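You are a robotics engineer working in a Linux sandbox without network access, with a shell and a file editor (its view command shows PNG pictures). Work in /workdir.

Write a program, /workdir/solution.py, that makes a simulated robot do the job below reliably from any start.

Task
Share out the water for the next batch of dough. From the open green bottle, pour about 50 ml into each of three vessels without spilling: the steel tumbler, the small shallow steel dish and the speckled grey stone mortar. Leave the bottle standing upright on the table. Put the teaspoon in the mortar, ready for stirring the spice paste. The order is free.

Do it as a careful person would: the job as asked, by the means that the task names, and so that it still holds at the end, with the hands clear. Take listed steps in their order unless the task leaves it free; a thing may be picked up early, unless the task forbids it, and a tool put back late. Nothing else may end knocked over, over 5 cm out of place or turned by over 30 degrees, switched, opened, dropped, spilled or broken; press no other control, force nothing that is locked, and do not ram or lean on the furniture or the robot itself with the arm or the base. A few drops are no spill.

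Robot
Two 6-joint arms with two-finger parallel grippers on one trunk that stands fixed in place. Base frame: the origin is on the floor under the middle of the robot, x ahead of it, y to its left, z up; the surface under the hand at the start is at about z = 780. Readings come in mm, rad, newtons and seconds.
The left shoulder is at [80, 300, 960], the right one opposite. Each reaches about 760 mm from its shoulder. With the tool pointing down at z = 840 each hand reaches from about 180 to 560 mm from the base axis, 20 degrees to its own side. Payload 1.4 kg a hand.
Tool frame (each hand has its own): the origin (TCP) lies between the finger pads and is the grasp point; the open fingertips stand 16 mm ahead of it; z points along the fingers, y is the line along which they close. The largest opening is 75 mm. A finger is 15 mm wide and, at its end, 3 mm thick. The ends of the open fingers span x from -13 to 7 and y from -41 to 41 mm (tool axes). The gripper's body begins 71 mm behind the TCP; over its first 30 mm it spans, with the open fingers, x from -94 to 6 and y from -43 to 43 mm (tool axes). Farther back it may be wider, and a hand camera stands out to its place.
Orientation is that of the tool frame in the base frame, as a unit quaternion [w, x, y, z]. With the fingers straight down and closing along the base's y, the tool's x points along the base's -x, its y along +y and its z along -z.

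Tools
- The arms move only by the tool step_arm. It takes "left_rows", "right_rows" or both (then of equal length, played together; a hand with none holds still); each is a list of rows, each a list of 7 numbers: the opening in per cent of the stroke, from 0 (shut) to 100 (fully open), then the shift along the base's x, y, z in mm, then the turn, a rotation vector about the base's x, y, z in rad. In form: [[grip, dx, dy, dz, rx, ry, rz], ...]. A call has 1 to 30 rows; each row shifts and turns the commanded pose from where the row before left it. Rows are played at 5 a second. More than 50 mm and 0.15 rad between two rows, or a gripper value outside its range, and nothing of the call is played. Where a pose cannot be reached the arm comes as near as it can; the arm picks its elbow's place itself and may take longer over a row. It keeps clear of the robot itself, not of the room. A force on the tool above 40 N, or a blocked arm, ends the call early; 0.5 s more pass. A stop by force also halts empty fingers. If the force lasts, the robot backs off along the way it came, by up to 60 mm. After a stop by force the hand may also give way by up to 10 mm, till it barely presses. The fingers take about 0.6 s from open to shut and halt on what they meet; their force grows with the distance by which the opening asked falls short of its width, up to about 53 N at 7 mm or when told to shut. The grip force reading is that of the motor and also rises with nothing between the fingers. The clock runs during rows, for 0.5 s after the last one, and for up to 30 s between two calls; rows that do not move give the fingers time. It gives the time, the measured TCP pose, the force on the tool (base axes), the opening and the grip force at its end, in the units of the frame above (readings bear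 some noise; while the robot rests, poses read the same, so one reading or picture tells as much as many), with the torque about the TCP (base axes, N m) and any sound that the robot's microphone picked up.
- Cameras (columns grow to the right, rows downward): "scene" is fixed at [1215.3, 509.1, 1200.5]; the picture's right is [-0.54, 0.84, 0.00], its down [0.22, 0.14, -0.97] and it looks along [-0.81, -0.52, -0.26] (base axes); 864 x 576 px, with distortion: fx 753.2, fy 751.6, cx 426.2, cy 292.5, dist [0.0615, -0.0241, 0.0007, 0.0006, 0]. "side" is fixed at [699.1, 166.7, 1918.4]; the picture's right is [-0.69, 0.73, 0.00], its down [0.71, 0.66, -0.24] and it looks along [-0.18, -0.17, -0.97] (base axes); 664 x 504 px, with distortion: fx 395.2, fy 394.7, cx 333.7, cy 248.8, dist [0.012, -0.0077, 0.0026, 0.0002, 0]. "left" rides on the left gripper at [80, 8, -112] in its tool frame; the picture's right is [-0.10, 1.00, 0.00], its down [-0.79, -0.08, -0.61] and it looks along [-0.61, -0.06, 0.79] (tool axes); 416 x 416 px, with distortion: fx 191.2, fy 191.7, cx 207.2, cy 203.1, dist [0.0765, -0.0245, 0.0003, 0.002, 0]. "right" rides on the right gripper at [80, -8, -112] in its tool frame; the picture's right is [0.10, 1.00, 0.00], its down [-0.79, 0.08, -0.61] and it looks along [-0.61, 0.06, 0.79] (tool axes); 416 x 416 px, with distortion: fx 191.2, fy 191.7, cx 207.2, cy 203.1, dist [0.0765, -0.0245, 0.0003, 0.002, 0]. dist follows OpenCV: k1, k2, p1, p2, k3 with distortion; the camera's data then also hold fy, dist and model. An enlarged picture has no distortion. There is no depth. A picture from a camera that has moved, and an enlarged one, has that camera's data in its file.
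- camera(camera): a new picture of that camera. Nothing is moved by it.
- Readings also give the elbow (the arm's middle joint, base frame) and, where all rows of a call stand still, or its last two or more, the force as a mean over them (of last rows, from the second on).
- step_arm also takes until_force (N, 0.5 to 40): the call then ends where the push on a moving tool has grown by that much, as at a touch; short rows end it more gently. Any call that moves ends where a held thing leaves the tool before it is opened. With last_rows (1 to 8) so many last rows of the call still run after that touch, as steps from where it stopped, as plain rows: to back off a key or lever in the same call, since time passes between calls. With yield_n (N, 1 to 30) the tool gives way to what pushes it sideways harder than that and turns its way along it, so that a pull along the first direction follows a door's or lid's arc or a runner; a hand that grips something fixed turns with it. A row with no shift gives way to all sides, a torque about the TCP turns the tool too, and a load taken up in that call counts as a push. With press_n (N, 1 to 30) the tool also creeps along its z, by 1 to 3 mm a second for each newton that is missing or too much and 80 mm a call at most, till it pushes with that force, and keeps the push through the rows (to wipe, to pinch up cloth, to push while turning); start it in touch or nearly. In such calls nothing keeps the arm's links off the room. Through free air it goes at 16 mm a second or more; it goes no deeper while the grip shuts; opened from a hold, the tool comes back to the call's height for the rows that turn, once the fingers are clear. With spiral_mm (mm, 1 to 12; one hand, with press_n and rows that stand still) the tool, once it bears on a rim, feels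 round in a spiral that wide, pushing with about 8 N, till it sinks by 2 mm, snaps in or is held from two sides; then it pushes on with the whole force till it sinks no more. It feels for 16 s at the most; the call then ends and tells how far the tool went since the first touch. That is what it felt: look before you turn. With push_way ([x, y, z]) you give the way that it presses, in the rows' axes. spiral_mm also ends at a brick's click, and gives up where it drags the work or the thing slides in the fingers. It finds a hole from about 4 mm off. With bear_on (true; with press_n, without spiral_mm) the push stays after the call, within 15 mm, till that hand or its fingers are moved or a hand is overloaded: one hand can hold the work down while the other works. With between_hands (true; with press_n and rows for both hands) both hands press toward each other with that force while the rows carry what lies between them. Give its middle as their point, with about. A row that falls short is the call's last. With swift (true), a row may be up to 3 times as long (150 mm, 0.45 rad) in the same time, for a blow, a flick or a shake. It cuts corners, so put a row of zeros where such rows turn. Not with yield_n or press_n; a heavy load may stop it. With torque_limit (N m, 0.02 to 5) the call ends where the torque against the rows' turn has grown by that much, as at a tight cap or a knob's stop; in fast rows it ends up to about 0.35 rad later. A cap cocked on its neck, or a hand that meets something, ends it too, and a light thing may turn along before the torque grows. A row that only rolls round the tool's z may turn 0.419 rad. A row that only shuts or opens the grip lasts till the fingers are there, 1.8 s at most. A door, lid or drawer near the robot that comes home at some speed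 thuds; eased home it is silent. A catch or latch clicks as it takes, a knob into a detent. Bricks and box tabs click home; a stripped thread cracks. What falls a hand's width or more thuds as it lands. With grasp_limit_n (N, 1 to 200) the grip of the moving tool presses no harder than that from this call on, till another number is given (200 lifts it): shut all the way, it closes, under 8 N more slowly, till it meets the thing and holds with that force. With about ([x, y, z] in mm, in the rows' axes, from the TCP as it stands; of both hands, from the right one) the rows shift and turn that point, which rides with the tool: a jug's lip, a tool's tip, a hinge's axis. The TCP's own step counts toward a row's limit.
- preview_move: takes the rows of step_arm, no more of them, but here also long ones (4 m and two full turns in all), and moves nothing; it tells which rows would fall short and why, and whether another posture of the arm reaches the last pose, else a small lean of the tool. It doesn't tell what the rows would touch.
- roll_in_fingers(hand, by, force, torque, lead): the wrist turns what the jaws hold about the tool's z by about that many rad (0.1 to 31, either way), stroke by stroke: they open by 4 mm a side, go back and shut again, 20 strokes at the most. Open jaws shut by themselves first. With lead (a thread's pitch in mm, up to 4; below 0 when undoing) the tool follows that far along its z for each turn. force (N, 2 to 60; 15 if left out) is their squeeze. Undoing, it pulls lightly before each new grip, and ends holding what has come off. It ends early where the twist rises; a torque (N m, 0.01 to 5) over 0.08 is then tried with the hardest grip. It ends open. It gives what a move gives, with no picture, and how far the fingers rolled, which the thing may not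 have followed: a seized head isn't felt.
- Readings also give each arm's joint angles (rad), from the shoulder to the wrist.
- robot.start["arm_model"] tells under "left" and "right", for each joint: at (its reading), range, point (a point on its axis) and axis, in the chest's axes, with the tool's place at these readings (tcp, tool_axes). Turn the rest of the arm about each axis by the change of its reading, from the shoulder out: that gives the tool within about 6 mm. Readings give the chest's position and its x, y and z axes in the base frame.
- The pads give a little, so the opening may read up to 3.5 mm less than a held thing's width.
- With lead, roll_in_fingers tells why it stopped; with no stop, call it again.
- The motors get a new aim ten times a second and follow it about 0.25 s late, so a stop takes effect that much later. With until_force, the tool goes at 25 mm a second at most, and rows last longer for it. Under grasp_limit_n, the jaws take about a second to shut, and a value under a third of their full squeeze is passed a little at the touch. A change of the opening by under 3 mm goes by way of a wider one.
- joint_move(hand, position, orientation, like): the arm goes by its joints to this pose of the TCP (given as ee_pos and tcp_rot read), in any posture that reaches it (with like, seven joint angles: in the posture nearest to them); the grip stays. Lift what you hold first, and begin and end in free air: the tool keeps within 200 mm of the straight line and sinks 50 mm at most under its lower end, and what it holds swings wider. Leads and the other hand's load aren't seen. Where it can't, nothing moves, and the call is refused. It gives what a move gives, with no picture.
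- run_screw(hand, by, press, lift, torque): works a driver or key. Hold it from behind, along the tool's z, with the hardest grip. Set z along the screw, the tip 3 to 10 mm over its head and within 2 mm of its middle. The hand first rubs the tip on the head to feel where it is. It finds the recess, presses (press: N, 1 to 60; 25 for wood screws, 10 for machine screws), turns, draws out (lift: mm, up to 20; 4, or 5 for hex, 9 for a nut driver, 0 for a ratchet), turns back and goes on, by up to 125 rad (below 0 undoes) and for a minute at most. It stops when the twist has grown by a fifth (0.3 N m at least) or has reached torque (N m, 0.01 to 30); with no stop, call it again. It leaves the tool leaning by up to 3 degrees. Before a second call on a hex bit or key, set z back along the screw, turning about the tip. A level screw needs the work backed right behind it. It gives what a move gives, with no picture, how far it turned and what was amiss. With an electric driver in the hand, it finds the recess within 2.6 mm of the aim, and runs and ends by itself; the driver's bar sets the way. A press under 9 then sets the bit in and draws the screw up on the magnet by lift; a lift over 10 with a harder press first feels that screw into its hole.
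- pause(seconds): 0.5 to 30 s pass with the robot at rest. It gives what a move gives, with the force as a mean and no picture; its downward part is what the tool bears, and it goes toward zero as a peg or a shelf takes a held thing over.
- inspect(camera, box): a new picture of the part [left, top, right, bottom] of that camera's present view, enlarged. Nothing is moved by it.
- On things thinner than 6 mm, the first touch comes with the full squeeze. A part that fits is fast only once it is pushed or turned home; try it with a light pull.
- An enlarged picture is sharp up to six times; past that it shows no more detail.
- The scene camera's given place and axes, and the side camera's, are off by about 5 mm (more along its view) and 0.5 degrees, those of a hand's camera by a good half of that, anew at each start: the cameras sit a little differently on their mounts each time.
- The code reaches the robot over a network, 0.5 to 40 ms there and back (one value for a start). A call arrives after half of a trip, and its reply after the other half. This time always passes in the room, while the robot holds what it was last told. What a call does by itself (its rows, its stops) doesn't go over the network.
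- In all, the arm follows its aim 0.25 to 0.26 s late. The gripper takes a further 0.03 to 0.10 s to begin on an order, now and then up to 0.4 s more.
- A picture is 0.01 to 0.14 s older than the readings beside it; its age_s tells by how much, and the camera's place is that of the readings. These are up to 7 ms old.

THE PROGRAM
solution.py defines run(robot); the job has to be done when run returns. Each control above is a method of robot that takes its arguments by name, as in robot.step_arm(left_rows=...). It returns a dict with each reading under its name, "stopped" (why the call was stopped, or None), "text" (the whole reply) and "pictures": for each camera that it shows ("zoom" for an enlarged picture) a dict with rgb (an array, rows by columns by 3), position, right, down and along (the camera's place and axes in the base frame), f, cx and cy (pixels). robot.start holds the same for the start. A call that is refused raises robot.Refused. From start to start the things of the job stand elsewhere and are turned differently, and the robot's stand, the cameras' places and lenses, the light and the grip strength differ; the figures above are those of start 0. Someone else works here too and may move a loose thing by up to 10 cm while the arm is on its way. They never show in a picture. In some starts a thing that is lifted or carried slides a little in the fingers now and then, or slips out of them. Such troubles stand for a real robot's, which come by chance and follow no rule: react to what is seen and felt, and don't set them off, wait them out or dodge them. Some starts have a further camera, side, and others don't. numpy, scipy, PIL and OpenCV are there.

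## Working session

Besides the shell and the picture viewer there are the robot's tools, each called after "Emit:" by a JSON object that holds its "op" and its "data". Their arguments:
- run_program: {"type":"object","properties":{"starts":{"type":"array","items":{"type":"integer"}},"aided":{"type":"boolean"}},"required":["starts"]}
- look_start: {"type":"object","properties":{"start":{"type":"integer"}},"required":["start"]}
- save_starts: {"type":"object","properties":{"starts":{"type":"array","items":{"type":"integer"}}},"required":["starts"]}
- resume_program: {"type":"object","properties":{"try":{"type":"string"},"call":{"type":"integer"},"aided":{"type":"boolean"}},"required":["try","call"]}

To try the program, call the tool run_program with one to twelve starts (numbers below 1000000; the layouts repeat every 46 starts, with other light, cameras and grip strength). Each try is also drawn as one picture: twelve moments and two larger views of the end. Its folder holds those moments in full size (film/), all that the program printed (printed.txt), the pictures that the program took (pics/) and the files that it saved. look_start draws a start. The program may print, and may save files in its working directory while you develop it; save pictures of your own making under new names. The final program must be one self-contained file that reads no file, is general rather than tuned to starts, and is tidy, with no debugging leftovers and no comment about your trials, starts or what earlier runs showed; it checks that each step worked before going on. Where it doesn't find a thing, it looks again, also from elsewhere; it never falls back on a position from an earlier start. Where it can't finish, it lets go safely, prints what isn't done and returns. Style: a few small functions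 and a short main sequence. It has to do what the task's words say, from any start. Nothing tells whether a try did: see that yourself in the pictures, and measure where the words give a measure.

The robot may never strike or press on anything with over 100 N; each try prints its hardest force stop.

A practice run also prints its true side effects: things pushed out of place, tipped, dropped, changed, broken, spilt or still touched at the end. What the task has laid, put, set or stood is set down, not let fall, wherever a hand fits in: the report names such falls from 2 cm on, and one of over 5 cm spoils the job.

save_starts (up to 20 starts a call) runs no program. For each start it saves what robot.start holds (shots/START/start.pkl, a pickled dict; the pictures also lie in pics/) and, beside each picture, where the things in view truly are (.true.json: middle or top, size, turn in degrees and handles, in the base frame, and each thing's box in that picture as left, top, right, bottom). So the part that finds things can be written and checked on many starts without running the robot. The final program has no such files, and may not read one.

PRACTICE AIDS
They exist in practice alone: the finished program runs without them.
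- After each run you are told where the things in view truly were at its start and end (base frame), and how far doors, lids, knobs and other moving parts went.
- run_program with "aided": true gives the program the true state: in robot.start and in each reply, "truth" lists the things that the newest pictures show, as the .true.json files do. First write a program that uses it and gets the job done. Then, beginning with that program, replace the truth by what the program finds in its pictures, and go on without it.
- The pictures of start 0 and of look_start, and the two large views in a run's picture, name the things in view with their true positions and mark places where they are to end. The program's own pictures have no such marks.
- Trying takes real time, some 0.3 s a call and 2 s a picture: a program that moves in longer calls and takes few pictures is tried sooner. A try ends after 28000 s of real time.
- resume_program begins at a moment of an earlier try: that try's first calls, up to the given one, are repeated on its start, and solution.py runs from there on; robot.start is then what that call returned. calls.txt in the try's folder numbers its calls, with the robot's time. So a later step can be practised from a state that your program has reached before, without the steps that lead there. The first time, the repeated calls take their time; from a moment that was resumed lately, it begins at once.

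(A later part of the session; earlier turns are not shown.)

```bash
cd /workdir && cat src/c_arm.py src/d_see.py
```

```text
# ---------------------------------------------------------------- moving an arm

BOTTLE_BALLS = [(0, 0, z, 38) for z in range(28, 200, 33)] + [(0, 0, 214, 28), (0, 0, 244, 19)]
SPOON_BALLS = [(5, 0, 7, 20), (-40, 0, 7, 12)]


def camera_pose(picture):
    pose = np.eye(4)
    pose[:3] = np.transpose([picture[key] for key in ("right", "down", "along", "position")])
    return pose


class Arm:
    """One arm. Joint angles are as the motors read them, poses as they truly are; bias makes up for the sag of
    the soft joints. bottle and spoon are the poses of these in the tool frame while they are held."""

    def __init__(self, robot, name, errors):
        self.robot, self.name, self.errors, self.side = robot, name, errors, 1 if name == "left" else -1
        self.reading, self.grip, self.bottle, self.spoon = robot.start, 100, None, None
        self.drawn_seat, self.bias = CHEST @ shift(y=300 * self.side), np.zeros(6)
        self.command = self.goal = self.joints
        self.mount = inv(self.tool) @ camera_pose(robot.start["pictures"][name])

    @property
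    def joints(self):
        w, x, y, z = self.reading[self.name + "_tcp_rot"]
        pose = shift(*self.reading[self.name + "_ee_pos"])
        pose[:3, :3] = Rotation.from_quat([x, y, z, w]).as_matrix()
        return solve_joints(self.drawn_seat, pose)

    @property
    def seat(self):
        return CHEST @ nudge(self.errors["chest"]) @ shift(y=300 * self.side) @ nudge(self.errors[self.name + " seat"])

    @property
    def tool(self):
        return self.tools(self.joints)

    @property
    def opening(self):
        return self.reading[self.name + "_opening"]

    def links(self, joints):
        return link_poses(self.seat, joints + self.errors[self.name + " joints"])

    def tools(self, joints):
        return self.links(joints)[3]

    def camera(self, joints):
        return self.tools(joints) @ self.mount @ nudge(self.errors[self.name + " camera"])

    def joints_for(self, tools):
        return solve_joints(self.seat, tools) - self.errors[self.name + " joints"]

    def mirrored(self, joints):
        """The joint position that matches one given for the right arm."""
        return np.array(joints, float) * [-self.side, 1, 1, 1, -self.side, -self.side]

    def balls(self, joints, load=(), opening=75.0):
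        """Balls (x, y, z, radius) that cover the arm, its hand and a load given in the tool frame."""
        links, finger = self.links(joints), FINGER_BALLS + [0, opening / 2, 0, 0]
        parts = [place_balls(links[k], balls) for k, balls in ARM_BALLS.items()]
        return np.concatenate(parts + [place_balls(links[3], [*HAND_BALLS, *finger, *finger * [1, -1, 1, 1], *load])], -2)

    def loaded_balls(self, joints):
        return self.balls(joints, [ball for pose, balls in ((self.bottle, BOTTLE_BALLS), (self.spoon, SPOON_BALLS))
                                   if pose is not None for ball in place_balls(pose, balls)])

    def ease(self, tools, blocks, load=(), opening=75.0):
        """How freely each path of tool poses (..., steps, 4, 4) can be followed: its least clearance,
        with a degree of room in the joints counted as 3 mm."""
        joints = self.joints_for(tools)
        result = np.minimum(3 * joint_margin(joints).min(-1), ROOMY)
        reached = result > 0
        if reached.any():
            gaps = clearance(blocks, self.balls(joints[reached], load, opening)).min(-1)
            result[reached] = np.minimum(result[reached], gaps)
        return result

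    def play(self, steps, **options):
        rows = [[self.grip, *step] for step in np.asarray(steps, float).tolist()]
        self.reading = self.robot.step_arm(**{self.name + "_rows": rows}, **options)
        if self.reading["stopped"]:
            self.command = self.goal = self.joints
            raise Trouble(f"the {self.name} arm was stopped ({self.reading['stopped']})")

    def wait(self, seconds):
        self.reading = self.robot.pause(seconds=seconds)

    def jaws(self, grip, **options):
        self.grip = grip
        self.play(np.zeros((3, 6)), **options)

    def follow(self, path, speed=150):
        """Go through joint positions at an even speed (mm a second)."""
        def steps_at(marks):
            return steps_between(link_poses(self.drawn_seat, blend(corners, marks))[3])

        corners = np.vstack([self.command, np.clip(path + self.bias, *JOINT_RANGE.T)])
        along = np.linspace(0, len(path), 300)
        way = np.cumsum([0, *step_sizes(steps_at(along)) + 1e-6])
        steps = steps_at(np.interp(np.linspace(0, way[-1], int(5 * way[-1] / speed) + 2), way, along))
        self.command, self.goal = corners[-1], path[-1]
        for first in range(0, len(steps), 30):
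            self.play(steps[first:first + 30])

    def move(self, *tools, speed=150):
        """Take the tool along straight lines through the given poses."""
        poses = np.array([self.tools(self.goal), *tools])
        parts = np.linspace(0, 1, 7)[1:]
        path = [shift(*start[:3, 3]) @ nudge(part * np.r_[step[:3], np.degrees(step[3:])]) @ shift(*-start[:3, 3]) @ start
                for start, step in zip(poses, steps_between(poses)) for part in parts]
        self.follow(self.joints_for(np.array(path)), speed)

    def settle(self, within=4.0):
        """Correct the bias till the readings agree with the goal."""
        for _ in range(4):
            if step_sizes(steps_between(np.array([self.tool, self.tools(self.goal)])))[0] < within:
                return
            self.bias = np.clip(self.bias + 0.8 * (self.goal - self.joints), -8, 8)
            self.follow(self.goal[None], 80)

    def relax(self):
        """Stay in place and stop bearing or pressing."""
        self.bias = np.zeros(6)
        self.follow(self.joints[None], 60)

    def room(self, joints, blocks, others):
        balls = self.loaded_balls(joints)
        room = np.minimum(clearance(blocks, balls), gap_between(balls, others))
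        if self.bottle is not None:
            room = np.minimum(room, 4 * (84 - tilt(self.tools(joints) @ self.bottle)))
        return room

    def travel(self, goal, blocks, others):
        """Go to a joint position by a short way that keeps off the obstacles and spills nothing."""
        best = blend(np.array([self.goal, goal]), np.linspace(0, 1, 4))
        for spread in (0, 30, 30, 15, 8):
            ways = np.tile(best, (150 if spread else 1, 1, 1))
            ways[1:, 1:3] += spread * RANDOM.normal(size=(len(ways) - 1, 2, 6)) * RANDOM.random((len(ways) - 1, 1, 1))
            ways[1:, 1:3] = np.clip(ways[1:, 1:3], JOINT_RANGE[:, 0] + 3, JOINT_RANGE[:, 1] - 3)
            paths = blend(ways, np.linspace(0, 3, 40))
            rooms = self.room(paths, blocks, others)
            strides = norm(np.diff(paths, axis=1) * [2, 2, 1.5, 1, 1, 0.7], axis=-1)
            index = (strides * (1 + (np.maximum(55 - rooms[:, 1:], 0) / 10) ** 2)).sum(-1).argmin()
            best, room = ways[index], rooms[index]
            if room.min() > 50:
                break
        if room.min() < min(15, room[0], max(room[-1], 0)) - 5:
            raise Trouble(f"no free way for the {self.name} arm")
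        self.follow(best[1:], 195 if self.bottle is None else 160)

# ---------------------------------------------------------------- pictures and outlines

RING = np.array([(np.cos(angle), np.sin(angle), 0) for angle in np.arange(8) * np.pi / 4])


def ramp(value, zero, one):
    return np.clip((value - zero) / (one - zero), 0, 1)


def blur(image, sigma):
    return cv2.GaussianBlur(image, (0, 0), sigma)


def sample(image, pixels):
    flat = np.clip(pixels, -9, 9999).astype(np.float32).reshape(-1, pixels.shape[-2], 2)
    return cv2.remap(image, flat, None, cv2.INTER_LINEAR).reshape(pixels.shape[:-1] + image.shape[2:])


def colours(rgb):
    """Brightness, redness and yellowness, on a log scale so that shadows change the first alone."""
    red, green, blue = np.moveaxis(np.log(blur(rgb.astype(np.float32), 0.6) + 6), -1, 0)
    return green, red - green, green - blue


def cloth_tint(rgb):
    light, red, yellow = colours(rgb)
    cloth = (yellow > 0.4) & (np.abs(red - 0.06) < 0.12) & (light > 4.7)
    return (float(np.median(red[cloth])), float(np.median(yellow[cloth]))) if cloth.sum() > 500 else (0.06, 0.6)


class View:
    """A picture with its camera and with maps of its edges and of the stuff that it shows.
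    pixel is the size of the finest detail that counts; anchor gives the camera's pose by the errors as they are
    known; arm is the arm that carries the camera, if any."""

    def __init__(self, picture, tint, pixel, anchor, arm):
        self.pose, self.anchor, self.arm, self.pixel = anchor(), anchor, arm, pixel
        self.f, self.centre = picture["f"], np.array([picture["cx"], picture["cy"]])
        self.doubt = (1, 1, 1, 0.25, 0.25, 0.25) if arm else (0.5, 0.5, 0.5, 0.03, 0.03, 0.03)
        light, red, yellow = colours(picture["rgb"])
        red, yellow = red - tint[0], yellow - tint[1]
        mixed = picture["rgb"].astype(np.float32) @ np.float32([[0, 2.5, 0], [1, -2.5, 1.5], [0, 0, -1.5]])
        self.image = blur(mixed, 0.6) / (blur(mixed[..., :1], 5 * pixel)[..., None] + 15)
        grain = ndimage.median_filter(np.abs(light - blur(light, 2 * pixel)), 7)
        self.stuff = {"cloth": ramp(yellow, -0.45, -0.25) * ramp(np.abs(red - 0.02), 0.16, 0.08) * ramp(light, 3.9, 4.2),
                      "green": ramp(red, -0.05, -0.16) * ramp(yellow, -0.45, -0.28),
                      "steel": ramp(yellow, -0.22, -0.4),
                      "stone": ramp(yellow, 0, -0.25) * ramp(grain, 0.015, 0.05)}
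        down, right = np.gradient(blur(self.image, 0.7 * pixel) * pixel, axis=(0, 1))
        tensor = np.dstack([(right ** 2 - down ** 2).sum(-1), (2 * right * down).sum(-1)])
        self.edges = blur(tensor / ((right ** 2 + down ** 2).sum(-1, keepdims=True) + 0.04 ** 2), 0.6 * pixel)
        self.clear = np.ones_like(light)
        if arm:
            self.clear[max(0, int(self.centre[1] + 0.27 * self.f)):] = 0

    def hide(self, balls):
        """Leave out what these balls cover."""
        depths = place(inv(self.pose), balls[:, :3])[:, 2]
        for pixel, radius, depth in zip(self.project(balls[:, :3]), balls[:, 3], depths):
            if depth > radius + 20:
                cv2.circle(self.clear, np.rint(pixel).astype(int).tolist(), int(radius * self.f / depth), 0, -1)

    def project(self, points):
        local = place(inv(self.pose), points)
        return self.centre + self.f * local[..., :2] / np.maximum(local[..., 2:], 1.0)

    def edge_across(self, pixels, directions):
        """1 where a clear edge runs across the direction, -1 where it runs along it."""
        (x, y), (straight, diagonal) = np.moveaxis(unit(directions), -1, 0), np.moveaxis(sample(self.edges, pixels), -1, 0)
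        return straight * (x * x - y * y) + diagonal * 2 * x * y


def find_mount(views, mount):
    """Where a hand's camera truly sits, from the outline of the open fingers in its pictures."""
    finger = np.array([(6, 49, -22), (6, 45.4, -12), (6, 41, 12), (6, 39, 15), (-2, 37.5, 13), (-10, 37.5, 4.5), (-20, 37.5, -14)])
    outline = blend(finger, np.arange(0, 6, 0.2)) * np.array([[[1, 1, 1]], [[1, -1, 1]]])
    for step in (1.6, 0.4):
        mounts = shift(*combinations(*[step * np.arange(-5, 6)] * 3)) @ mount
        local = place(inv(mounts)[:, None], outline)
        rays = local[..., :2] / local[..., 2:]
        along = np.gradient(rays, axis=-2)
        mount = mounts[sum(view.edge_across(view.centre + view.f * rays, along) for view in views).sum((1, 2)).argmin()]
    return mount


class Thing:
    """Something that is known by its outline and by the stuff that fills it."""

    pose, anchor = None, None

    def picture_of(self, view, poses, points, normals):
        """Pixels of outline points, and their outward normals in the picture in pixels to the mm."""
        local = inv(view.pose) @ poses
        seen = place(local, points)
        scale = view.f / np.maximum(seen[..., 2:], 1.0)
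        return view.centre + scale * seen[..., :2], unit(normals @ np.swapaxes(local[..., :2, :3], -1, -2)) * scale

    def likeness(self, view, poses):
        """How well a picture bears out the thing at each pose: near 1 for a full, clear match."""
        _, pixels, normals, shown = self.outline(view, poses)
        weight = shown * sample(view.clear, pixels)
        sharp = (weight * view.edge_across(pixels, normals)).sum(-1)
        sharp /= np.maximum(weight.sum(-1), 0.7 * shown.sum(-1) + 1e-6)
        deep, inside, outside = (sample(view.stuff[self.stuff], pixels + out * normals)
                                 for out in (-self.filled[:, None], -self.filled[:, None] / 2, 6))
        weight = weight * (self.filled > 0)
        contrast = (weight * ((deep + inside) / 2 - 0.7 * outside)).sum(-1) / np.maximum(weight.sum(-1), 8)
        return np.maximum(sharp, 0) * np.clip(0.3 + contrast, 0, 1) + 0.1 * contrast

    def edge_offsets(self, view, pixels, normals, reach):
        """How far out from each outline point (mm) the picture's edge lies, and how distinct it is."""
        steps = np.linspace(-reach, reach, 25)
        line = pixels[:, None] + steps[:, None] * normals[:, None]
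        across, wide = unit(normals)[:, None] * 0.7 * view.pixel, 3 * normals[:, None]
        change = norm(sample(view.image, line + across) - sample(view.image, line - across), axis=-1)
        contrast = sample(view.stuff[self.stuff], line - wide) - sample(view.stuff[self.stuff], line + wide)
        score = change * (0.4 + np.maximum(contrast, 0)) * np.exp(-0.7 * (steps / reach) ** 2) * sample(view.clear, line + wide)
        return steps[score.argmax(1)], ramp(score.max(1), 0.01, 0.08)


class Vessel(Thing):
    """A round thing with a profile of (height, radius). Steel shows its whole rim, and is grey inside that alone."""

    yaws, doubt = np.zeros(1), (60, 60, 0, 0, 0, 0)

    def __init__(self, stuff, profile):
        heights, radii = np.transpose(profile).astype(float)
        self.stuff, self.height, self.radius = stuff, heights[-1], radii.max()
        side = np.arange(heights[0] + 5, self.height - 2, 9.0)
        foot, rim = (np.arange(0, 2 * np.pi, 9 / radius) for radius in radii[[0, -1]])
        part = np.repeat([0, 1, 2, 3], [len(side), len(side), len(foot), len(rim)])
        self.flank, self.foot, self.bright = np.choose(part, [1, -1, 0, 0]), part == 2, (part == 3) & (stuff == "steel")
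        self.filled = 13.0 * (self.bright | (stuff != "steel"))
        self.z = np.r_[side, side, foot * 0 + heights[0], rim * 0 + self.height]
        self.angle, self.r = np.r_[side * 0, side * 0, foot, rim], np.interp(self.z, heights, radii)
        low, high = np.maximum(self.z - 3, heights[0]), np.minimum(self.z + 3, self.height)
        self.slope = (np.interp(high, heights, radii) - np.interp(low, heights, radii)) / (high - low)
        top = np.array([0, 0, self.height])
        self.core = top * np.linspace(0.1, 0.9, 8)[:, None] if stuff == "green" else top + 0.6 * self.radius * RING

    def outline(self, view, poses):
        """Points of the outline in the thing's frame, their pixels and normals, and which of them show."""
        eye = (inv(poses) @ view.pose)[..., None, :3, 3]
        graze = (self.r - self.slope * (self.z - eye[..., 2])) / np.maximum(np.hypot(eye[..., 0], eye[..., 1]), 1)
        offset = self.angle + self.flank * np.arccos(np.clip(graze, -1, 1))
        angle = np.arctan2(eye[..., 1], eye[..., 0]) + offset
        cos, sin, side = np.cos(angle), np.sin(angle), self.flank != 0
        points = np.stack([self.r * cos, self.r * sin, self.z + 0 * cos], -1)
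        along = np.stack([np.where(side, self.slope * cos, -sin), np.where(side, self.slope * sin, cos), side + 0 * cos], -1)
        normals = np.cross(along, points - eye)
        middle = np.where(self.bright, self.height, self.height / 2)[:, None] * [0, 0, 1]
        normals *= np.sign((normals * (points - middle)).sum(-1, keepdims=True))
        crease = (np.cos(offset) > graze) != (self.foot == (eye[..., 2] < self.z))
        return (points, *self.picture_of(view, poses, points, normals), np.where(side, np.abs(graze) < 0.97, crease | self.bright))

    def block(self):
        return block(disc(*self.pose[:2, 3], self.radius), TABLE + self.height)


class Spoon(Thing):
    """The teaspoon; its origin is under the middle of its bowl, and x runs from the handle to the tip."""

    stuff, height, radius, core = "steel", 14.0, 23.0, 7 * RING + [0, 0, 9]
    yaws, doubt = np.arange(0, 360, 6), (60, 60, 0, 0, 0, 20)

    def __init__(self):
        angle = np.radians(np.linspace(-150, 150, 15))
        bowl = np.c_[23 * np.cos(angle), 14.3 * np.sin(angle), 9 + 0 * angle]
        x = np.linspace(-114, -28, 12)
        handle = np.c_[x, np.interp(x, [-114, -100, -50], [4, 4.5, 2.5]), np.interp(x, [-100, -66, -32], [3, 7, 13])]
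        rim = np.vstack([handle * [1, -1, 1], bowl, handle[::-1]])
        self.points, self.along = rim, np.gradient(rim, axis=0)
        self.filled = np.clip(np.abs(rim[:, 1]), 2, 9)

    def outline(self, view, poses):
        sight = self.points - (inv(poses) @ view.pose)[..., None, :3, 3]
        pixels, normals = self.picture_of(view, poses, self.points, np.cross(sight, self.along))
        return self.points, pixels, normals, np.ones(pixels.shape[:-1], bool)

    def likeness(self, view, poses):
        _, pixels, normals, _ = self.outline(view, poses)
        on_cloth = sample(view.stuff["cloth"] * view.clear + 1 - view.clear, pixels + 9 * normals).mean(-1)
        return super().likeness(view, poses) * ramp(on_cloth, 0.4, 0.8)

    def block(self):
        return block(np.any([disc(*point[:2], 12) for point in place(self.pose, np.linspace([12, 0, 0], [-108, 0, 0], 12))], 0), TABLE + 14)


def make_things():
    return {"bottle": Vessel("green", [(2, 33.3), (10, 35.8), (43, 35.7), (73, 35), (103, 34.3), (133, 35), (173, 36),
                                       (193, 34), (203, 31), (213, 27), (223, 21.6), (233, 16.3), (236, 15.9), (253.5, 15.9)]),
            "tumbler": Vessel("steel", [(1, 27.6), (85, 33), (94, 35.3)]),
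            "dish": Vessel("steel", [(1, 40), (24, 47.5), (30, 50.3)]),
            "mortar": Vessel("stone", [(2, 43.5), (10, 42.5), (25, 51.5), (40, 60), (55, 63.2), (87.5, 65)]),
            "spoon": Spoon()}


def twist(before, after):
    """The small motion between two poses, as a shift of the base origin and a rotation vector."""
    change = after @ inv(before)
    return np.r_[change[:3, 3], Rotation.from_matrix(change[:3, :3]).as_rotvec()]


def adjust(errors, sightings, reach=5.0, learn=True):
    """Fit the robot's errors and the poses of things and cameras to the edges in the pictures, each within its doubt.
    sightings holds (view, thing, the thing's rough pose as that view shows it). A body with an anchor hangs on it."""
    bodies = list({id(body): body for sighting in sightings for body in sighting[:2]}.values())
    known, shared = errors.values, len(errors.values)
    given, count = [body.pose for body in bodies], shared + 6 * len(bodies)
    hung = [inv(body.anchor()) @ body.pose if body.anchor else np.eye(4) for body in bodies]

    def poses_at(values):
        errors.values = known + errors.spread @ values[:shared]
        return [(body.anchor() if body.anchor else pose) @ nudge(own * body.doubt) @ local
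                for body, pose, local, own in zip(bodies, given, hung, values[shared:].reshape(-1, 6))]

    levers = [[100 * twist(*pair) for pair in zip(given, poses_at(step))] for step in np.eye(count) / 100]
    levers, values = dict(zip(bodies, np.transpose(levers, (1, 2, 0)))), np.zeros(count)
    for stage, search in enumerate((reach, reach, reach / 2, 2.5)):
        matches = []
        for view, thing, rough in sightings:
            points, pixels, normals, shown = thing.outline(view, thing.pose if stage else rough)
            offsets, distinct = thing.edge_offsets(view, pixels, normals, search)
            matches.append((view, thing, points, pixels + offsets[:, None] * normals, normals, shown * distinct))
        for tolerance in (1.5, 1.5, 1.0) if stage else (30, 10, 4, 2):
            matrix, vector = np.eye(count), -values
            for view, thing, points, targets, normals, weight in matches:
                points = place(thing.pose, points)
                pixels, scale = view.project(points), norm(normals, axis=1) + 1e-9
                miss = ((targets - pixels) * normals).sum(1) / scale ** 2
                plane = np.c_[normals, -((pixels - view.centre) * normals).sum(1) / view.f] @ view.pose[:3, :3].T / scale[:, None]
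                rows = np.c_[plane, np.cross(points, plane)] @ (levers[thing] - levers[view])
                noise = np.hypot(0.8, view.pixel * 0.7 / scale)
                weight = weight / (noise ** 2 + (miss / tolerance) ** 2) / 3
                matrix, vector = matrix + (rows.T * weight) @ rows, vector + (rows.T * weight) @ miss
            values = values + np.linalg.solve(matrix, vector)
            for body, pose in zip(bodies, poses_at(values)):
                body.pose = pose
    if learn:
        errors.spread = errors.spread @ np.linalg.cholesky(inv(matrix)[:shared, :shared])


def sight_angle(view, points, point):
    eye = view.pose[:3, 3]
    return np.degrees(norm(unit(points - eye) - unit(point - eye), axis=-1))


def candidates(view, thing, spots):
    """The best few poses, on the given spots of the table, for a thing in one picture: (likeness, pose)."""
    inside, outside = (sample(view.stuff[thing.stuff] * view.clear, view.project(spots[:, None] + offsets)).mean(-1)
                       for offsets in (thing.core, thing.core.mean(0) + 1.4 * thing.radius * RING))
    promise = inside - 0.7 * outside
    count = np.clip(np.count_nonzero(promise > 0.08), 1, max(1200 // len(thing.yaws), 70))
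    poses = (shift(*spots[np.argsort(-promise)[:count]].T)[:, None] @ turn("z", thing.yaws)).reshape(-1, 4, 4)
    scores, found = thing.likeness(view, poses), []
    while len(found) < 3 and scores.max() > 0.15:
        x, y, yaw = combinations(range(-6, 7, 2), range(-6, 7, 2), (-4, -2, 0, 2, 4) if thing.doubt[5] else [0])
        near = poses[scores.argmax()] @ shift(x, y) @ turn("z", yaw)
        fine = thing.likeness(view, near)
        found.append((fine.max(), near[fine.argmax()]))
        scores[norm(poses[:, :3, 3] - near[0, :3, 3], axis=1) < 60] = 0
    return found


def locate(views, thing, spots, slack):
    """Put a thing on the spot that most views agree on, a hand's camera within slack degrees.
    Returns its sightings; thing.votes tells how sure that is."""
    middle, votes, choices = thing.core.mean(0), np.zeros(len(spots)), []
    for view in views:
        found = candidates(view, thing, spots)
        if found:
            misses = np.array([sight_angle(view, spots + middle, pose[:3, 3] + middle) for _, pose in found])
            support = np.array([[score ** 2] for score, _ in found]) * np.exp(-0.5 * (misses / (slack if view.arm else 1.5)) ** 2)
            votes += support.max(0)
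            choices.append((view, found, support))
    best = votes.argmax()
    ranked = sorted(((support[:, best].max(), view, found[support[:, best].argmax()][1]) for view, found, support in choices), key=lambda c: -c[0])
    sightings = [(view, thing, pose) for support, view, pose in ranked if support > 0.06]
    thing.votes = votes[best]
    if sightings:
        thing.pose = sightings[0][2]
    return [sighting for sighting in sightings if sighting[2][:3, 0] @ thing.pose[:3, 0] > 0.9]


def count_on_grid(views, masks, height):
    """For each grid cell, in how many views the point at this height above it falls on the mask."""
    cells = np.dstack([GRID_X, GRID_Y, GRID_X * 0 + TABLE + height])
    return sum(sample(mask, view.project(cells)) > 0.5 for view, mask in zip(views, masks))


def hull_of(pixels, shape):
    return cv2.fillConvexPoly(np.zeros(shape, np.float32), cv2.convexHull(np.clip(pixels, -9999, 9999).astype(np.int32)), 1)


def map_table(views, things):
    """Where on the grid the bare cloth was seen, and whatever else stands on it as layers of obstacles.
    A point is taken if two views show something unknown there and none sees the cloth through it."""
    cloth = [cv2.erode(view.stuff["cloth"] * view.clear, np.ones((3, 3))) for view in views]
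    bare = count_on_grid(views, cloth, 0)
    table = hull_of(np.argwhere(ndimage.binary_opening(bare > 1, iterations=5))[:, ::-1], GRID_X.shape) > 0
    inner, unknown = ndimage.binary_erosion(table, iterations=3), []
    for view in views:
        points = np.c_[GRID_X[inner], GRID_Y[inner], np.full(inner.sum(), TABLE)][::7]
        mask = hull_of(view.project(points[place(inv(view.pose), points)[:, 2] > 30]), view.clear.shape)
        for thing in things:
            _, pixels, normals, shown = thing.outline(view, thing.pose)
            mask *= 1 - hull_of((pixels + 6 * normals)[shown], mask.shape)
        unknown.append(mask * view.clear * (1 - view.stuff["cloth"]))
    blocks = {}
    for height, top in zip((8, 26, 44, 62, 80), (22, 40, 58, 76, 105)):
        taken = inner & (count_on_grid(views, cloth, height) == 0) & (count_on_grid(views, unknown, height) > 1)
        blocks[f"clutter up to {top}"] = block(ndimage.binary_opening(taken, iterations=2), TABLE + top)
    return table & ndimage.binary_closing(bare > 0, iterations=2), blocks
```

```bash
cd /workdir && cat src/e_know.py; echo ======== OLD; sed -n 125,192p src_old1/e_know.py
```

```text
# ---------------------------------------------------------------- what the robot knows of its workplace

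PARK = (-35, -25, 75, 70, 0, 0)
LOOKOUTS = np.array([(-10, -25, 68, 97, 0, 0), (15, -40, 82, 96, -10, 0), (50, -23, 69, 96, -5, -108), (-20, -18, 70, 96, 5, -95)])
SURE = 0.3


def table_spots(step):
    """Points of the table's plane within the arms' reach."""
    x, y = combinations(np.arange(200, 900, step), np.arange(-640, 641, step))
    return np.c_[x, y, np.full(len(x), TABLE)][np.hypot(x - 60, np.abs(y) - 300) < 830]


def sight_line(eye, target):
    """Balls along each line of sight, ending short of the target."""
    points = blend(np.stack(np.broadcast_arrays(eye, target - 15 * unit(target - eye)), -2), np.linspace(0.1, 1, 16))
    return np.concatenate([points, np.zeros(points.shape[:-1] + (1,))], -1)


class Kitchen:
    def __init__(self, robot):
        pictures = robot.start["pictures"]
        self.robot, self.errors, self.things = robot, Errors(), make_things()
        self.arms = Arm(robot, "right", self.errors), Arm(robot, "left", self.errors)
        self.lenses = {name: (picture["f"], np.array([picture["cx"], picture["cy"]]), np.array(picture["rgb"].shape[1::-1]))
                       for name, picture in pictures.items()}
        self.tints = {name: cloth_tint(picture["rgb"]) for name, picture in pictures.items()}
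        self.bare, self.fixtures = None, {**fixed_blocks(), "unknown": block(GRID_X > 200, 1040)}
        self.standing, self.done, self.water, self.targets = set(), set(), None, {}

    def scene(self):
        return camera_pose(self.robot.start["pictures"]["scene"]) @ nudge(self.errors["scene"])

    def other(self, arm):
        return self.arms[arm is self.arms[0]]

    def blocks(self, *leave_out):
        return without({**self.fixtures, **{name: self.things[name].block() for name in self.standing}}, *leave_out)

    def free_spots(self, step, radius, *leave_out):
        """Spots of bare cloth with room for something round, and how much room is to spare."""
        spots, blocks = table_spots(step), {**self.blocks(*leave_out), "table": block(~self.bare, TABLE)}
        spare = clearance(blocks, place_balls(shift(*spots.T), [(0, 0, 0, radius)]))
        usable = (spare > 20) & (np.abs(spots[:, 1]) < 480)
        return spots[usable], spare[usable]

    def go(self, arm, joints):
        other = self.other(arm)
        if np.abs(joints - arm.goal).max() > 3:
            arm.travel(joints, self.blocks(), other.loaded_balls(other.joints))

    def go_to(self, arm, tool):
        self.go(arm, arm.joints_for(tool))

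    def park(self, arm):
        self.go(arm, arm.mirrored(PARK))

    def go_both(self, arm, joints, other_joints):
        """Move both arms, one after the other, in an order that keeps them apart."""
        other = self.other(arm)
        way, other_way = (each.loaded_balls(np.linspace(each.goal, goal, 9)) for each, goal in ((arm, joints), (other, other_joints)))
        first, last = (min(gap_between(way, other_way[k]).min(), gap_between(other_way, way[-1 - k]).min()) for k in (0, -1))
        if max(first, last) < 15:
            self.park(other)
        elif last > first:
            self.go(other, other_joints)
        self.go(arm, joints)
        self.go(other, other_joints)

    def picture(self, arm, middle=None, radius=None, detail=1.3):
        """A view from an arm's camera or the scene camera: all it sees, or a ball of the room, enlarged.
        The list is empty if the ball is out of sight."""
        name, anchor = (arm.name, partial(arm.camera, arm.joints)) if arm else ("scene", self.scene)
        f, centre, size = self.lenses[name]
        box, depth = [0, 0, *size], 500
        if middle is not None:
            x, y, depth = place(inv(anchor()), [middle])[0]
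            depth = max(depth, 60)
            pixel, half = centre + f * np.array([x, y]) / depth, f * radius / depth
            box = np.r_[np.clip(pixel - half, 0, size), np.clip(pixel + half, 0, size)]
            if (box[2:] - box[:2]).min() < half / 2:
                return []
        picture = self.robot.inspect(camera=name, box=[int(edge) for edge in box])["pictures"]["zoom"]
        view = View(picture, self.tints[name], max(1, detail * picture["f"] / depth) if middle is not None else 1 if arm else 1.3, anchor, arm)
        for each in self.arms:
            if each is not arm or arm.bottle is None:
                view.hide(each.balls(each.joints, opening=each.opening) + [0, 0, 0, 4 * (each is arm)])
        return [view]

    def look_round(self, jitter):
        views = []
        for arm in self.arms:
            if arm.bottle is not None or arm.spoon is not None:
                continue
            self.park(self.other(arm))
            own = []
            for joints in LOOKOUTS + jitter * RANDOM.normal(size=LOOKOUTS.shape) * [2, 0.3, 0, 0, 1, 2]:
                self.go(arm, arm.mirrored(np.clip(joints, JOINT_RANGE[:, 0] + 3, JOINT_RANGE[:, 1] - 3)))
                own += self.picture(arm)
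            if self.bare is None:
                arm.mount = find_mount(own, arm.mount)
            views += own
        self.park(self.arms[1])
        return views + self.picture(None)

    def need(self, *names):
        """Make sure that the places of these things are known."""
        if not self.standing >= set(names):
            self.survey(set(names))
        if not self.standing >= set(names):
            raise Trouble("cannot find the " + " and the ".join(set(names) - self.standing))

    def survey(self, needed):
        """Find the things, the robot's errors, and whatever else is on the table."""
        vessels = ["tumbler", "dish", "mortar"] + ["bottle"] * all(arm.bottle is None for arm in self.arms)
        views, spots = [], table_spots(6)
        for jitter in (0, 8, 8):
            views = [view for view in views if view.arm] + self.look_round(jitter)
            for slack in (4, 1.5):
                for view in views:
                    view.pose = view.anchor()
                sightings = {name: locate(views, self.things[name], spots, slack) for name in vessels + ["spoon"] * (slack < 4)}
                self.standing = {name for name in sightings if self.things[name].votes > SURE}
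                adjust(self.errors, [sighting for name in sorted(self.standing) for sighting in sightings[name]], learn=slack < 4)
            if self.standing >= needed:
                break
        self.bare, clutter = map_table(views, [self.things[name] for name in self.standing])
        self.fixtures = {**fixed_blocks(), **clutter}
======== OLD
                arm.correct(change)
            for view in set(hand_views) - {view for view, _, _ in sightings}:
                view.pose = view.pose_by_arm()
            locate(views, self.things["spoon"], spots, 1.5)
            self.standing |= {"spoon"} if self.things["spoon"].votes > SURE / 2 else set()
            if self.standing >= needed:
                break
        self.scene, self.scene_doubt = scene.pose, (2, 2, 3, 0.15, 0.15, 0.15)
        self.bare, clutter = map_table(views, [self.things[name] for name in self.standing])
        self.fixtures = {**fixed_blocks(), **clutter}

    def watch(self, arm, tools, target, wish, *leave_out):
        """Bring an arm to the first of the tool poses that it is to work through, and aim the other arm's camera at
        the target from near a wished place."""
        watcher, work = self.other(arm), joints_for(arm.side, tools)
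        eyes = wish + 170 * RANDOM.normal(size=(5000, 3)) * RANDOM.random((5000, 1))
        x, y, z = (target - eyes).T
        aims = turn("z", bearing(y, x)) @ turn("y", bearing(np.hypot(x, y), z)) @ turn("z", RANDOM.uniform(-180, 180, len(x)))
        joints = joints_for(watcher.side, shift(*eyes.T) @ aims @ turn("y", 9) @ shift(*-watcher.mount[:3, 3]))
        reached = joint_margin(joints) > 4
        if not reached.any():
            raise Trouble(f"the {watcher.name} camera cannot be aimed")
        eyes, joints, line = eyes[reached], joints[reached], sight_line(eyes[reached], target)
        room = watcher.room(joints, self.blocks(), arm.balls(work))
        seen = np.min([clearance(self.blocks("table", *leave_out), line), gap_between(line, arm.balls(work[:2])),
                       gap_between(watcher.balls(joints), sight_line(self.scene[:3, 3], target)) - 30], 0)
        cost = norm(eyes - wish, axis=1) + 15 * np.maximum(60 - room, 0) + 3 * np.maximum(20 - seen, 0)
        self.go_both(arm, work[0], joints[(cost + 0.3 * np.abs(joints - watcher.goal).sum(1)).argmin()])

    def watch_vessel(self, arm, tools, name):
        rim = self.things[name].pose[:3, 3] + [0, 0, self.things[name].height]
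        self.watch(arm, tools, rim, np.array([470, -arm.side * max(300 - arm.side * rim[1], 130), 1120]), name)

    def find_again(self, name, views):
        """Sightings of a thing near where it last stood; none if the views leave doubt."""
        thing, spots = self.things[name], table_spots(6)
        before = thing.pose
        sightings = locate(views, thing, spots[norm(spots - before[:3, 3], axis=1) < 140], 1.5)
        if thing.votes < SURE / 2:
            thing.pose = before
            return []
        return sightings

    def find_held(self, arm, views):
        """Sightings of the bottle in a hand, where it may have slid."""
        bottle = self.things["bottle"]
        rough = arm.tool @ arm.bottle
        for spread in (1, 1, 0.4, 0.2):
            steps = np.vstack([np.zeros(6), spread * RANDOM.normal(size=(300, 6)) * [6, 6, 9, 3, 3, 0]])
            poses = rough @ shift(z=112) @ shift(*steps[:, :3].T) @ turn("x", steps[:, 3]) @ turn("y", steps[:, 4]) @ shift(z=-112)
            rough = poses[sum(bottle.likeness(view, poses) for view in views).argmax()]
        bottle.pose, bottle.doubt = rough, (10, 10, 10, 3, 3, 0)
        return [(view, bottle, rough) for view in views if bottle.likeness(view, rough) > 0.2]

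    def examine(self, arm, name):
        """Look at a thing with an arm's camera, and bring both into agreement. Returns how far off it stood."""
        thing = self.things[name]
        before, middle = thing.pose, place(thing.pose, thing.core).mean(0)
        views = self.picture(arm, middle, 200) + self.picture(None, middle, 220)
        sightings = self.find_again(name, views)
        if not sightings:
            self.standing.remove(name)
            raise Trouble(f"the {name} is not where it was")
        own = [sighting for sighting in sightings if sighting[0].arm]
        adjust(own or sightings, 4)
        if own:
            arm.correct(joints_for(arm.side, own[0][0].pose @ inv(arm.mount)) - arm.joints)
        return norm((thing.pose - before)[:3, 3])
```

```bash
cd /workdir && cat src/f_job.py src/g_spoon.py
```

```text
# ---------------------------------------------------------------- taking the bottle and standing it down

BODY, NECK = shift(3, 0, 112) @ turn("y", 96), shift(-2, 0, 246) @ turn("y", 130)
YAWS = turn("z", np.arange(-180, 180, 10))
ENOUGH = 12.0


def way_in(tools):
    """From above and behind, along the fingers to each grasp, and straight up."""
    back = tools @ shift(z=-75)
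    return np.stack([shift(z=80) @ back, back, tools, shift(z=130) @ tools], -3)


def best_grasps(arm, spots, grip, blocks):
    """For a bottle on each spot: the ease of the best grasp, the bottle's pose turned to suit it, and how strained
    the arm is by a bent wrist or a stretched elbow."""
    poses = shift(*spots.T)[:, None] @ YAWS
    eases, joints = ease(arm.side, way_in(poses @ grip), blocks), joints_for(arm.side, poses @ grip)
    strain = 0.06 * np.abs(joints[..., 4]) + 0.15 * np.maximum(100 - joints[..., 2], 0)
    best = range(len(spots)), (eases - strain).argmax(1)
    return eases[best], poses[best], strain[best]


def grasp_ease(kitchen, arm, grip):
    return best_grasps(arm, kitchen.things["bottle"].pose[None, :3, 3], grip, kitchen.blocks("bottle"))[0][0]


def lift_bottle(kitchen, arm, grip):
    bottle = kitchen.things["bottle"]
    bottle.pose = best_grasps(arm, bottle.pose[None, :3, 3], grip, kitchen.blocks("bottle"))[1][0]
    facing = bottle.pose[:3, :3].copy()
    kitchen.park(kitchen.other(arm))
    kitchen.go_to(arm, way_in(bottle.pose @ grip)[0])
    for up, back in ((80, 75), (0, 75), (0, 34)):
        arm.move(shift(z=up) @ bottle.pose @ grip @ shift(z=-back))
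        arm.settle()
        if kitchen.examine(arm, "bottle") > 25:
            raise Trouble("the bottle has been moved")
        bottle.pose[:3, :3] = facing
    for back in (34, 17, 0):
        arm.move(bottle.pose @ grip @ shift(z=-back), speed=60)
        arm.settle(2.5)
    arm.jaws(0, grasp_limit_n=32)
    if not (60 < arm.opening < 74 if grip is BODY else 25 < arm.opening < 45):
        raise Trouble("the fingers missed the bottle")
    arm.bottle = inv(arm.tool) @ bottle.pose
    kitchen.standing.remove("bottle")
    arm.move(shift(z=140) @ bottle.pose @ grip, speed=110)
    arm.settle(6)


def stand_bottle(kitchen, arm, taker=None):
    """Stand the bottle on a free spot: one where taker can grasp its body, or else one out of the spoon's way."""
    bottle, blocks, (spots, free) = kitchen.things["bottle"], kitchen.blocks(), kitchen.free_spots(24, 37)
    eases, poses, strain = best_grasps(arm, spots, inv(arm.bottle), blocks)
    merit = 0.15 * np.minimum(free, 70) - strain
    if taker:
        taken, _, strain = best_grasps(taker, spots, BODY, blocks)
        eases, merit = np.minimum(eases, taken), merit - strain
    else:
        for name in kitchen.standing & {"spoon", "mortar"}:
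            merit += 0.08 * np.minimum(norm(spots - kitchen.things[name].pose[:3, 3], axis=1), 250)
    if eases.max(initial=0) < ENOUGH:
        raise Trouble("no free spot for the bottle")
    pose = poses[np.where(eases >= ENOUGH, merit + np.minimum(eases, 22), -np.inf).argmax()]
    kitchen.park(kitchen.other(arm))
    kitchen.go_to(arm, shift(z=130) @ pose @ inv(arm.bottle))
    for up in (130, 25):
        arm.move(shift(z=up) @ pose @ inv(arm.bottle), speed=110)
        arm.settle()
    arm.move(shift(z=-8) @ pose @ inv(arm.bottle), speed=35)
    arm.relax()
    bottle.pose, bottle.doubt = shift(*(arm.tool @ arm.bottle)[:2, 3], TABLE), Vessel.doubt
    arm.bottle = None
    kitchen.standing.add("bottle")
    arm.jaws(100)
    arm.move(*way_in(arm.tools(arm.goal))[1::-1], speed=90)
    kitchen.examine(arm, "bottle")


def take_bottle(kitchen, arm):
    """Get the bottle's body into this hand, first moving it to a handier spot if need be."""
    if kitchen.other(arm).bottle is not None:
        stand_bottle(kitchen, kitchen.other(arm), arm)
    if arm.bottle is None and grasp_ease(kitchen, arm, BODY) < ENOUGH:
        best, helper, grip = max(((grasp_ease(kitchen, helper, grip) + 5 * (helper is arm), helper, grip)
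                                  for helper in kitchen.arms for grip in (NECK, BODY)), key=lambda choice: choice[0])
        if best < 5:
            raise Trouble("no hand can get at the bottle")
        lift_bottle(kitchen, helper, grip)
        stand_bottle(kitchen, helper, arm)
    if arm.bottle is None:
        lift_bottle(kitchen, arm, BODY)


# ---------------------------------------------------------------- pouring

DOSE, VESSELS = 50.0, ("mortar", "tumbler", "dish")
LEVELS, LEVEL_VOLUMES = (0, 5, 11, 20, 30, 34, 40, 46, 70), (0, 13, 36, 72, 112, 128, 152, 175, 267)
TILTS, TILT_VOLUMES = (115, 105, 103, 101, 99, 98, 97, 96, 95, 94, 93, 92, 91), (5, 20, 26, 35, 46, 54, 65, 80, 100, 123, 149, 177, 206)


def tilt_for(volume):
    """The tilt of the bottle at which this much water stays in it."""
    return np.interp(volume, TILT_VOLUMES, TILTS)


def tipped(mouth, spin, angle):
    """The bottle's pose when tipped about its lip toward the x of mouth; short of level it is held higher."""
    rise = np.interp(angle, (70, 83, 90), (140, 55, 0))
    return shift(z=rise) @ mouth @ shift(-6) @ turn("y", angle) @ shift(-15, 0, -254) @ turn("z", spin)


def plan_pour(kitchen, arm, name, steepest):
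    """The best way to pour into a vessel: its ease, the lip's pose in the vessel's frame, and the bottle's spin."""
    vessel, grip = kitchen.things[name], BODY if arm.bottle is None else inv(arm.bottle)
    heading, spin, height = combinations(np.arange(-180, 180, 10), np.arange(-135, 136, 15), (22, 34, 48, 65))
    lips = shift(z=vessel.height + height) @ turn("z", heading)
    poses = tipped((vessel.pose @ lips)[:, None], spin[:, None], np.array([70, 83, 91, steepest]))
    eases = ease(arm.side, poses @ grip, kitchen.blocks("bottle"), place_balls(inv(grip), BOTTLE_BALLS))
    _, _, elbow, _, wrist, _ = joints_for(arm.side, poses[:, 2] @ grip).T
    eases = np.minimum(eases, 22) * (0.3 + 0.7 * ramp(elbow, 20, 65))
    best = (eases - 0.2 * height + 6 * np.abs(np.sin(np.radians(spin))) - 0.04 * np.abs(wrist)).argmax()
    return eases[best], lips[best], spin[best]


def fitness_to_pour(kitchen, arm, name):
    """Ranks the arms: able to fill this vessel, holding the bottle already, able to fill the rest, to grasp."""
    able = {other: min(plan_pour(kitchen, arm, other, 104)[0], ENOUGH) for other in VESSELS if other in kitchen.standing - kitchen.done}
    return able[name], arm.bottle is not None, min(able.values()), "bottle" in kitchen.standing and grasp_ease(kitchen, arm, BODY)


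def gauge(kitchen, arm):
    """Hold the bottle upright before the other hand's camera, and read how much water it holds."""
    watcher, bottle = kitchen.other(arm), kitchen.things["bottle"]
    pose = shift(540, 90 * arm.side, TABLE + 210) @ turn("z", -15 * arm.side)
    tool, water = pose @ inv(arm.bottle), place(pose, [(0, 0, 40)])[0]
    kitchen.watch(arm, tool[None], water, water + [-30, -240 * arm.side, 60])
    arm.settle(6)
    middle = place(arm.tool @ arm.bottle, [(0, 0, 110)])[0]
    sightings = kitchen.find_held(arm, kitchen.picture(watcher, middle, 170) + kitchen.picture(None, middle, 170))
    if not sightings:
        raise Trouble("the bottle is not to be seen in the hand")
    adjust(sightings, 4)
    arm.bottle = inv(arm.tool) @ bottle.pose
    return read_water(kitchen, arm)


def aim_bottle(kitchen, arm, name, steepest):
    """Bring the bottle, nearly level, over a vessel, and check both in the pictures."""
    vessel, watcher = kitchen.things[name], kitchen.other(arm)
    for _ in range(4):
        room, lip, spin = plan_pour(kitchen, arm, name, steepest)
        if room < 3:
            raise Trouble(f"no room to pour into the {name}")
        planned = vessel.pose
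        tools = tipped(vessel.pose @ lip, spin, np.array([70, 83, 91, steepest])) @ inv(arm.bottle)
        kitchen.watch_vessel(arm, tools, name)
        arm.settle(8)
        arm.move(tools[1], speed=110)
        arm.settle(5)
        middle = (place(vessel.pose, vessel.core).mean(0) + place(arm.tool @ arm.bottle, [(0, 0, 40)])[0]) / 2
        views = kitchen.picture(watcher, middle, 250) + kitchen.picture(None, middle, 210)
        seen, held = kitchen.find_again(name, views), kitchen.find_held(arm, views)
        if seen and held:
            adjust(seen + held, 4)
            arm.bottle = inv(arm.tool) @ kitchen.things["bottle"].pose
            if norm(vessel.pose - planned) < 20:
                return vessel.pose @ lip, spin
        arm.move(tools[0])
    raise Trouble(f"the bottle could not be lined up with the {name}")


def tip(arm, mouth, spin, angle):
    """Tip the bottle to an angle, let it run and tip it back. Returns the tilt that it reached."""
    def tools(*angles):
        return tipped(mouth, spin, np.array(angles, float)) @ inv(arm.bottle)

    try:
        arm.move(*tools(89), speed=80)
        arm.settle(3)
        aim = 89
        for short in (1.2, 0):
            aim += max(angle - short - tilt(arm.tool @ arm.bottle), 0)
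            arm.move(*tools(aim), speed=18)
        arm.wait(3.5)
        return tilt(arm.tool @ arm.bottle)
    finally:
        if arm.bottle is not None:
            arm.move(*tools(89), speed=50)
            arm.move(*tools(83, 70))


def pour(kitchen, name):
    """Pour one dose in a few goes, coming up to it from below and reading the water after each."""
    kitchen.need(name, *["bottle"] * all(arm.bottle is None for arm in kitchen.arms))
    arm = max(kitchen.arms, key=lambda arm: fitness_to_pour(kitchen, arm, name))
    take_bottle(kitchen, arm)
    if kitchen.water is None:
        kitchen.water = gauge(kitchen, arm)
    target, lag, caution = kitchen.targets.setdefault(name, kitchen.water - DOSE), 0.0, 0.8
    for _ in range(6):
        if kitchen.water < target + 6:
            return
        angle = tilt_for(target) - lag - caution
        reached = tip(arm, *aim_bottle(kitchen, arm, name, angle + 1), angle)
        before = kitchen.water
        kitchen.expected = np.interp(-(reached + lag), -np.array(TILTS), TILT_VOLUMES)
        kitchen.water = gauge(kitchen, arm)
        lag, caution = (tilt_for(kitchen.water) - reached, 0.0) if kitchen.water < before - 5 else (lag - 0.6, caution / 2)
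    raise Trouble(f"the {name} did not get its full share")


# ---------------------------------------------------------------- the teaspoon

PINCH, TIGHT = 30.0, 7.0


def spoon_grips():
    """Tool poses in the spoon's frame, with the fingertips on the table beside the handle: as they reach it, as they
    hold it (a spoon met at an angle swings into line when the fingers shut), and how awkward each is."""
    along, facing, lean, skew = combinations((-90, -55), (0, 180), (-46, -38, -28, -15, 0, 14, 26), (0, -30, 30))
    finger = turn("y", 180 + lean) @ shift(-3, 0, -15.5)
    return (shift(along) @ turn("z", facing + skew) @ finger, shift(along) @ turn("z", facing) @ finger,
            0.06 * np.abs(lean - 10) + 0.25 * np.abs(skew))


REACHES, HOLDS, AWKWARD = spoon_grips()


def pick_eases(arm, tools, blocks):
    """The ease of coming down to each tool pose; the fingertips are meant to touch the table."""
    blocks, tools = {**blocks, "table": block(GRID_X > -1e3, TABLE - 22)}, tools[..., None, :, :]
    return np.minimum(ease(arm.side, shift(z=80) @ tools, blocks), ease(arm.side, tools, blocks, opening=PINCH))


def way_to_rest(tools):
    return np.stack([shift(z=95) @ tools, tools, shift(z=25) @ tools @ shift(z=-35)], -3)


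def best_rests(kitchen, arm, holds):
    """For each hold, the best way to lean the spoon into the mortar: its ease, and the spoon's pose in the mortar's frame."""
    heading, slope, roll = combinations(np.arange(0, 360, 10), (44, 52, 62, 75), (-50, -25, 0, 25, 50))
    rests = turn("z", heading) @ shift(np.interp(slope, (44, 62), (18, 0)), 0, 28) @ turn("y", slope) @ turn("x", roll) @ shift(-23, 0, -9)
    eases = ease(arm.side, way_to_rest(kitchen.things["mortar"].pose @ rests @ holds[:, None]), kitchen.blocks("spoon"), opening=PINCH)
    best = (np.minimum(eases, 14) - 0.12 * np.abs(slope - 50) - 0.05 * np.abs(roll)).argmax(1)
    return eases[range(len(best)), best], rests[best]


def best_pick(kitchen, limits):
    """The best arm and grip for the spoon where it lies, given a further limit on the ease of each: (ease, arm, grip)."""
    tools = kitchen.things["spoon"].pose @ REACHES
    eases = np.minimum([pick_eases(arm, tools, kitchen.blocks("spoon")) for arm in kitchen.arms], limits)
    arm, grip = np.unravel_index((np.minimum(eases, 14) - AWKWARD + 20 * (eases >= TIGHT)).argmax(), eases.shape)
    return eases[arm, grip], kitchen.arms[arm], grip


def touch_table(arm, tool):
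    """Come down on a pose at which the fingertips touch the table, and rest there lightly."""
    arm.move(shift(z=14) @ tool, speed=90)
    arm.settle(2.5)
    for depth in (6, 11, 16):
        arm.move(shift(z=-depth) @ tool, speed=30)
        if arm.tool[2, 3] > tool[2, 3] - depth + 6:
            break


def lift_spoon(kitchen, arm, grip):
    spoon = kitchen.things["spoon"]
    kitchen.park(kitchen.other(arm))
    kitchen.go_to(arm, shift(z=80) @ spoon.pose @ REACHES[grip])
    for _ in range(2):
        arm.move(shift(z=80) @ spoon.pose @ REACHES[grip])
        arm.settle()
        if kitchen.examine(arm, "spoon") > 25:
            raise Trouble("the spoon has been moved")
    arm.jaws(PINCH / 0.75)
    touch_table(arm, spoon.pose @ REACHES[grip])
    arm.jaws(0, grasp_limit_n=35)
    kitchen.standing.remove("spoon")
    arm.move(shift(z=90) @ spoon.pose @ REACHES[grip], speed=90)
    if not 1.5 < arm.opening < 14:
        raise Trouble("the fingers missed the spoon")
    arm.spoon = inv(HOLDS[grip])


def lay_spoon_handy(kitchen, limits):
    """Move the spoon to a free spot, turned so that it can go from there into the mortar."""
    room, arm, grip = best_pick(kitchen, ROOMY)
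    if room < 3:
        raise Trouble("no hand can get at the spoon")
    blocks, spots = kitchen.blocks("spoon"), kitchen.free_spots(36, 12, "spoon")[0]
    poses = (shift(*spots.T)[:, None] @ YAWS[::2] @ shift(47)).reshape(-1, 4, 4)
    eases = np.minimum(pick_eases(arm, poses @ HOLDS[grip], blocks), clearance(without(blocks, "table"), place_balls(poses, SPOON_BALLS)))
    poses, eases = poses[eases > ENOUGH][:1500], eases[eases > ENOUGH][:1500]
    onward = np.max([np.minimum(pick_eases(taker, poses[:, None] @ REACHES[limit > TIGHT], blocks), limit[limit > TIGHT]
                                - AWKWARD[limit > TIGHT]).max(1, initial=0) for taker, limit in zip(kitchen.arms, limits)], 0)
    if onward.max(initial=0) < 3:
        raise Trouble("no handy spot for the spoon")
    pose = poses[(np.minimum(np.minimum(eases, onward), 18) - 0.01 * norm(poses - kitchen.things["spoon"].pose, axis=(1, 2))).argmax()]
    lift_spoon(kitchen, arm, grip)
    kitchen.go_to(arm, shift(z=80) @ pose @ HOLDS[grip])
    touch_table(arm, pose @ HOLDS[grip])
    arm.spoon, kitchen.things["spoon"].pose = None, pose
    kitchen.standing.add("spoon")
    arm.jaws(PINCH / 0.75)
    arm.move(shift(z=80) @ pose @ HOLDS[grip], speed=90)
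    arm.jaws(100)


def take_spoon(kitchen):
    kitchen.need("spoon", "mortar")
    limits = [best_rests(kitchen, arm, HOLDS)[0] for arm in kitchen.arms]
    if best_pick(kitchen, limits)[0] < TIGHT:
        lay_spoon_handy(kitchen, limits)
    room, arm, grip = best_pick(kitchen, limits)
    if room < 0:
        raise Trouble("no way to get the spoon into the mortar")
    lift_spoon(kitchen, arm, grip)
    return arm


def put_spoon(kitchen):
    arm = next((arm for arm in kitchen.arms if arm.spoon is not None), None) or take_spoon(kitchen)
    kitchen.need("mortar")
    mortar, hold = kitchen.things["mortar"], inv(arm.spoon)
    rest = best_rests(kitchen, arm, hold[None])[1][0]
    kitchen.watch_vessel(arm, way_to_rest(mortar.pose @ rest @ hold), "mortar")
    if kitchen.examine(kitchen.other(arm), "mortar") > 20:
        raise Trouble("the mortar has been moved")
    above, down, away = way_to_rest(mortar.pose @ rest @ hold)
    for tool in (above, shift(z=20) @ down):
        arm.move(tool, speed=90)
        arm.settle(3)
    arm.move(down, speed=40)
    arm.spoon = None
    arm.jaws(PINCH / 0.75)
    arm.move(away, shift(z=80) @ away, speed=90)
    arm.jaws(100)
    check_spoon(kitchen, arm)


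# ---------------------------------------------------------------- the job

def rise(arm):
    """Take the hand up from its starting place, to where nothing on the table reaches."""
    up = shift(z=95) @ arm.tool
    arm.move(up, shift(*up[:2, 3], 1095) @ turn("y", 140))


def back_off(arm):
    """After trouble: note a load that was lost, and bring an empty hand up into free air."""
    arm.wait(0.5)
    if arm.opening < (1.5 if arm.bottle is None else 20):
        arm.bottle = arm.spoon = None
    if arm.bottle is None and arm.spoon is None:
        arm.jaws(100)
        if arm.tool[2, 3] < TABLE + 280:
            back = arm.tool @ shift(z=-60)
            arm.move(back, shift(z=70) @ back, speed=90)


def leave_bottle(kitchen):
    for arm in kitchen.arms:
        if arm.bottle is not None:
            stand_bottle(kitchen, arm)
    kitchen.need("bottle")


def clear_hands(kitchen):
    for arm in kitchen.arms:
        kitchen.park(arm)


def attempt(kitchen, name, step, *details):
    for tries in range(4):
        try:
            for arm in kitchen.arms if tries else ():
                back_off(arm)
            step(kitchen, *details)
            kitchen.done.add(name)
            return
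        except (Trouble, kitchen.robot.Refused) as trouble:
            print(f"{name}: {trouble}")
    print(f"Not done: {name}")


def run(robot):
    kitchen = Kitchen(robot)
    for arm in kitchen.arms:
        rise(arm)
    for name in VESSELS:
        attempt(kitchen, name, pour, name)
    attempt(kitchen, "bottle", leave_bottle)
    attempt(kitchen, "spoon", put_spoon)
    attempt(kitchen, "clear hands", clear_hands)
```

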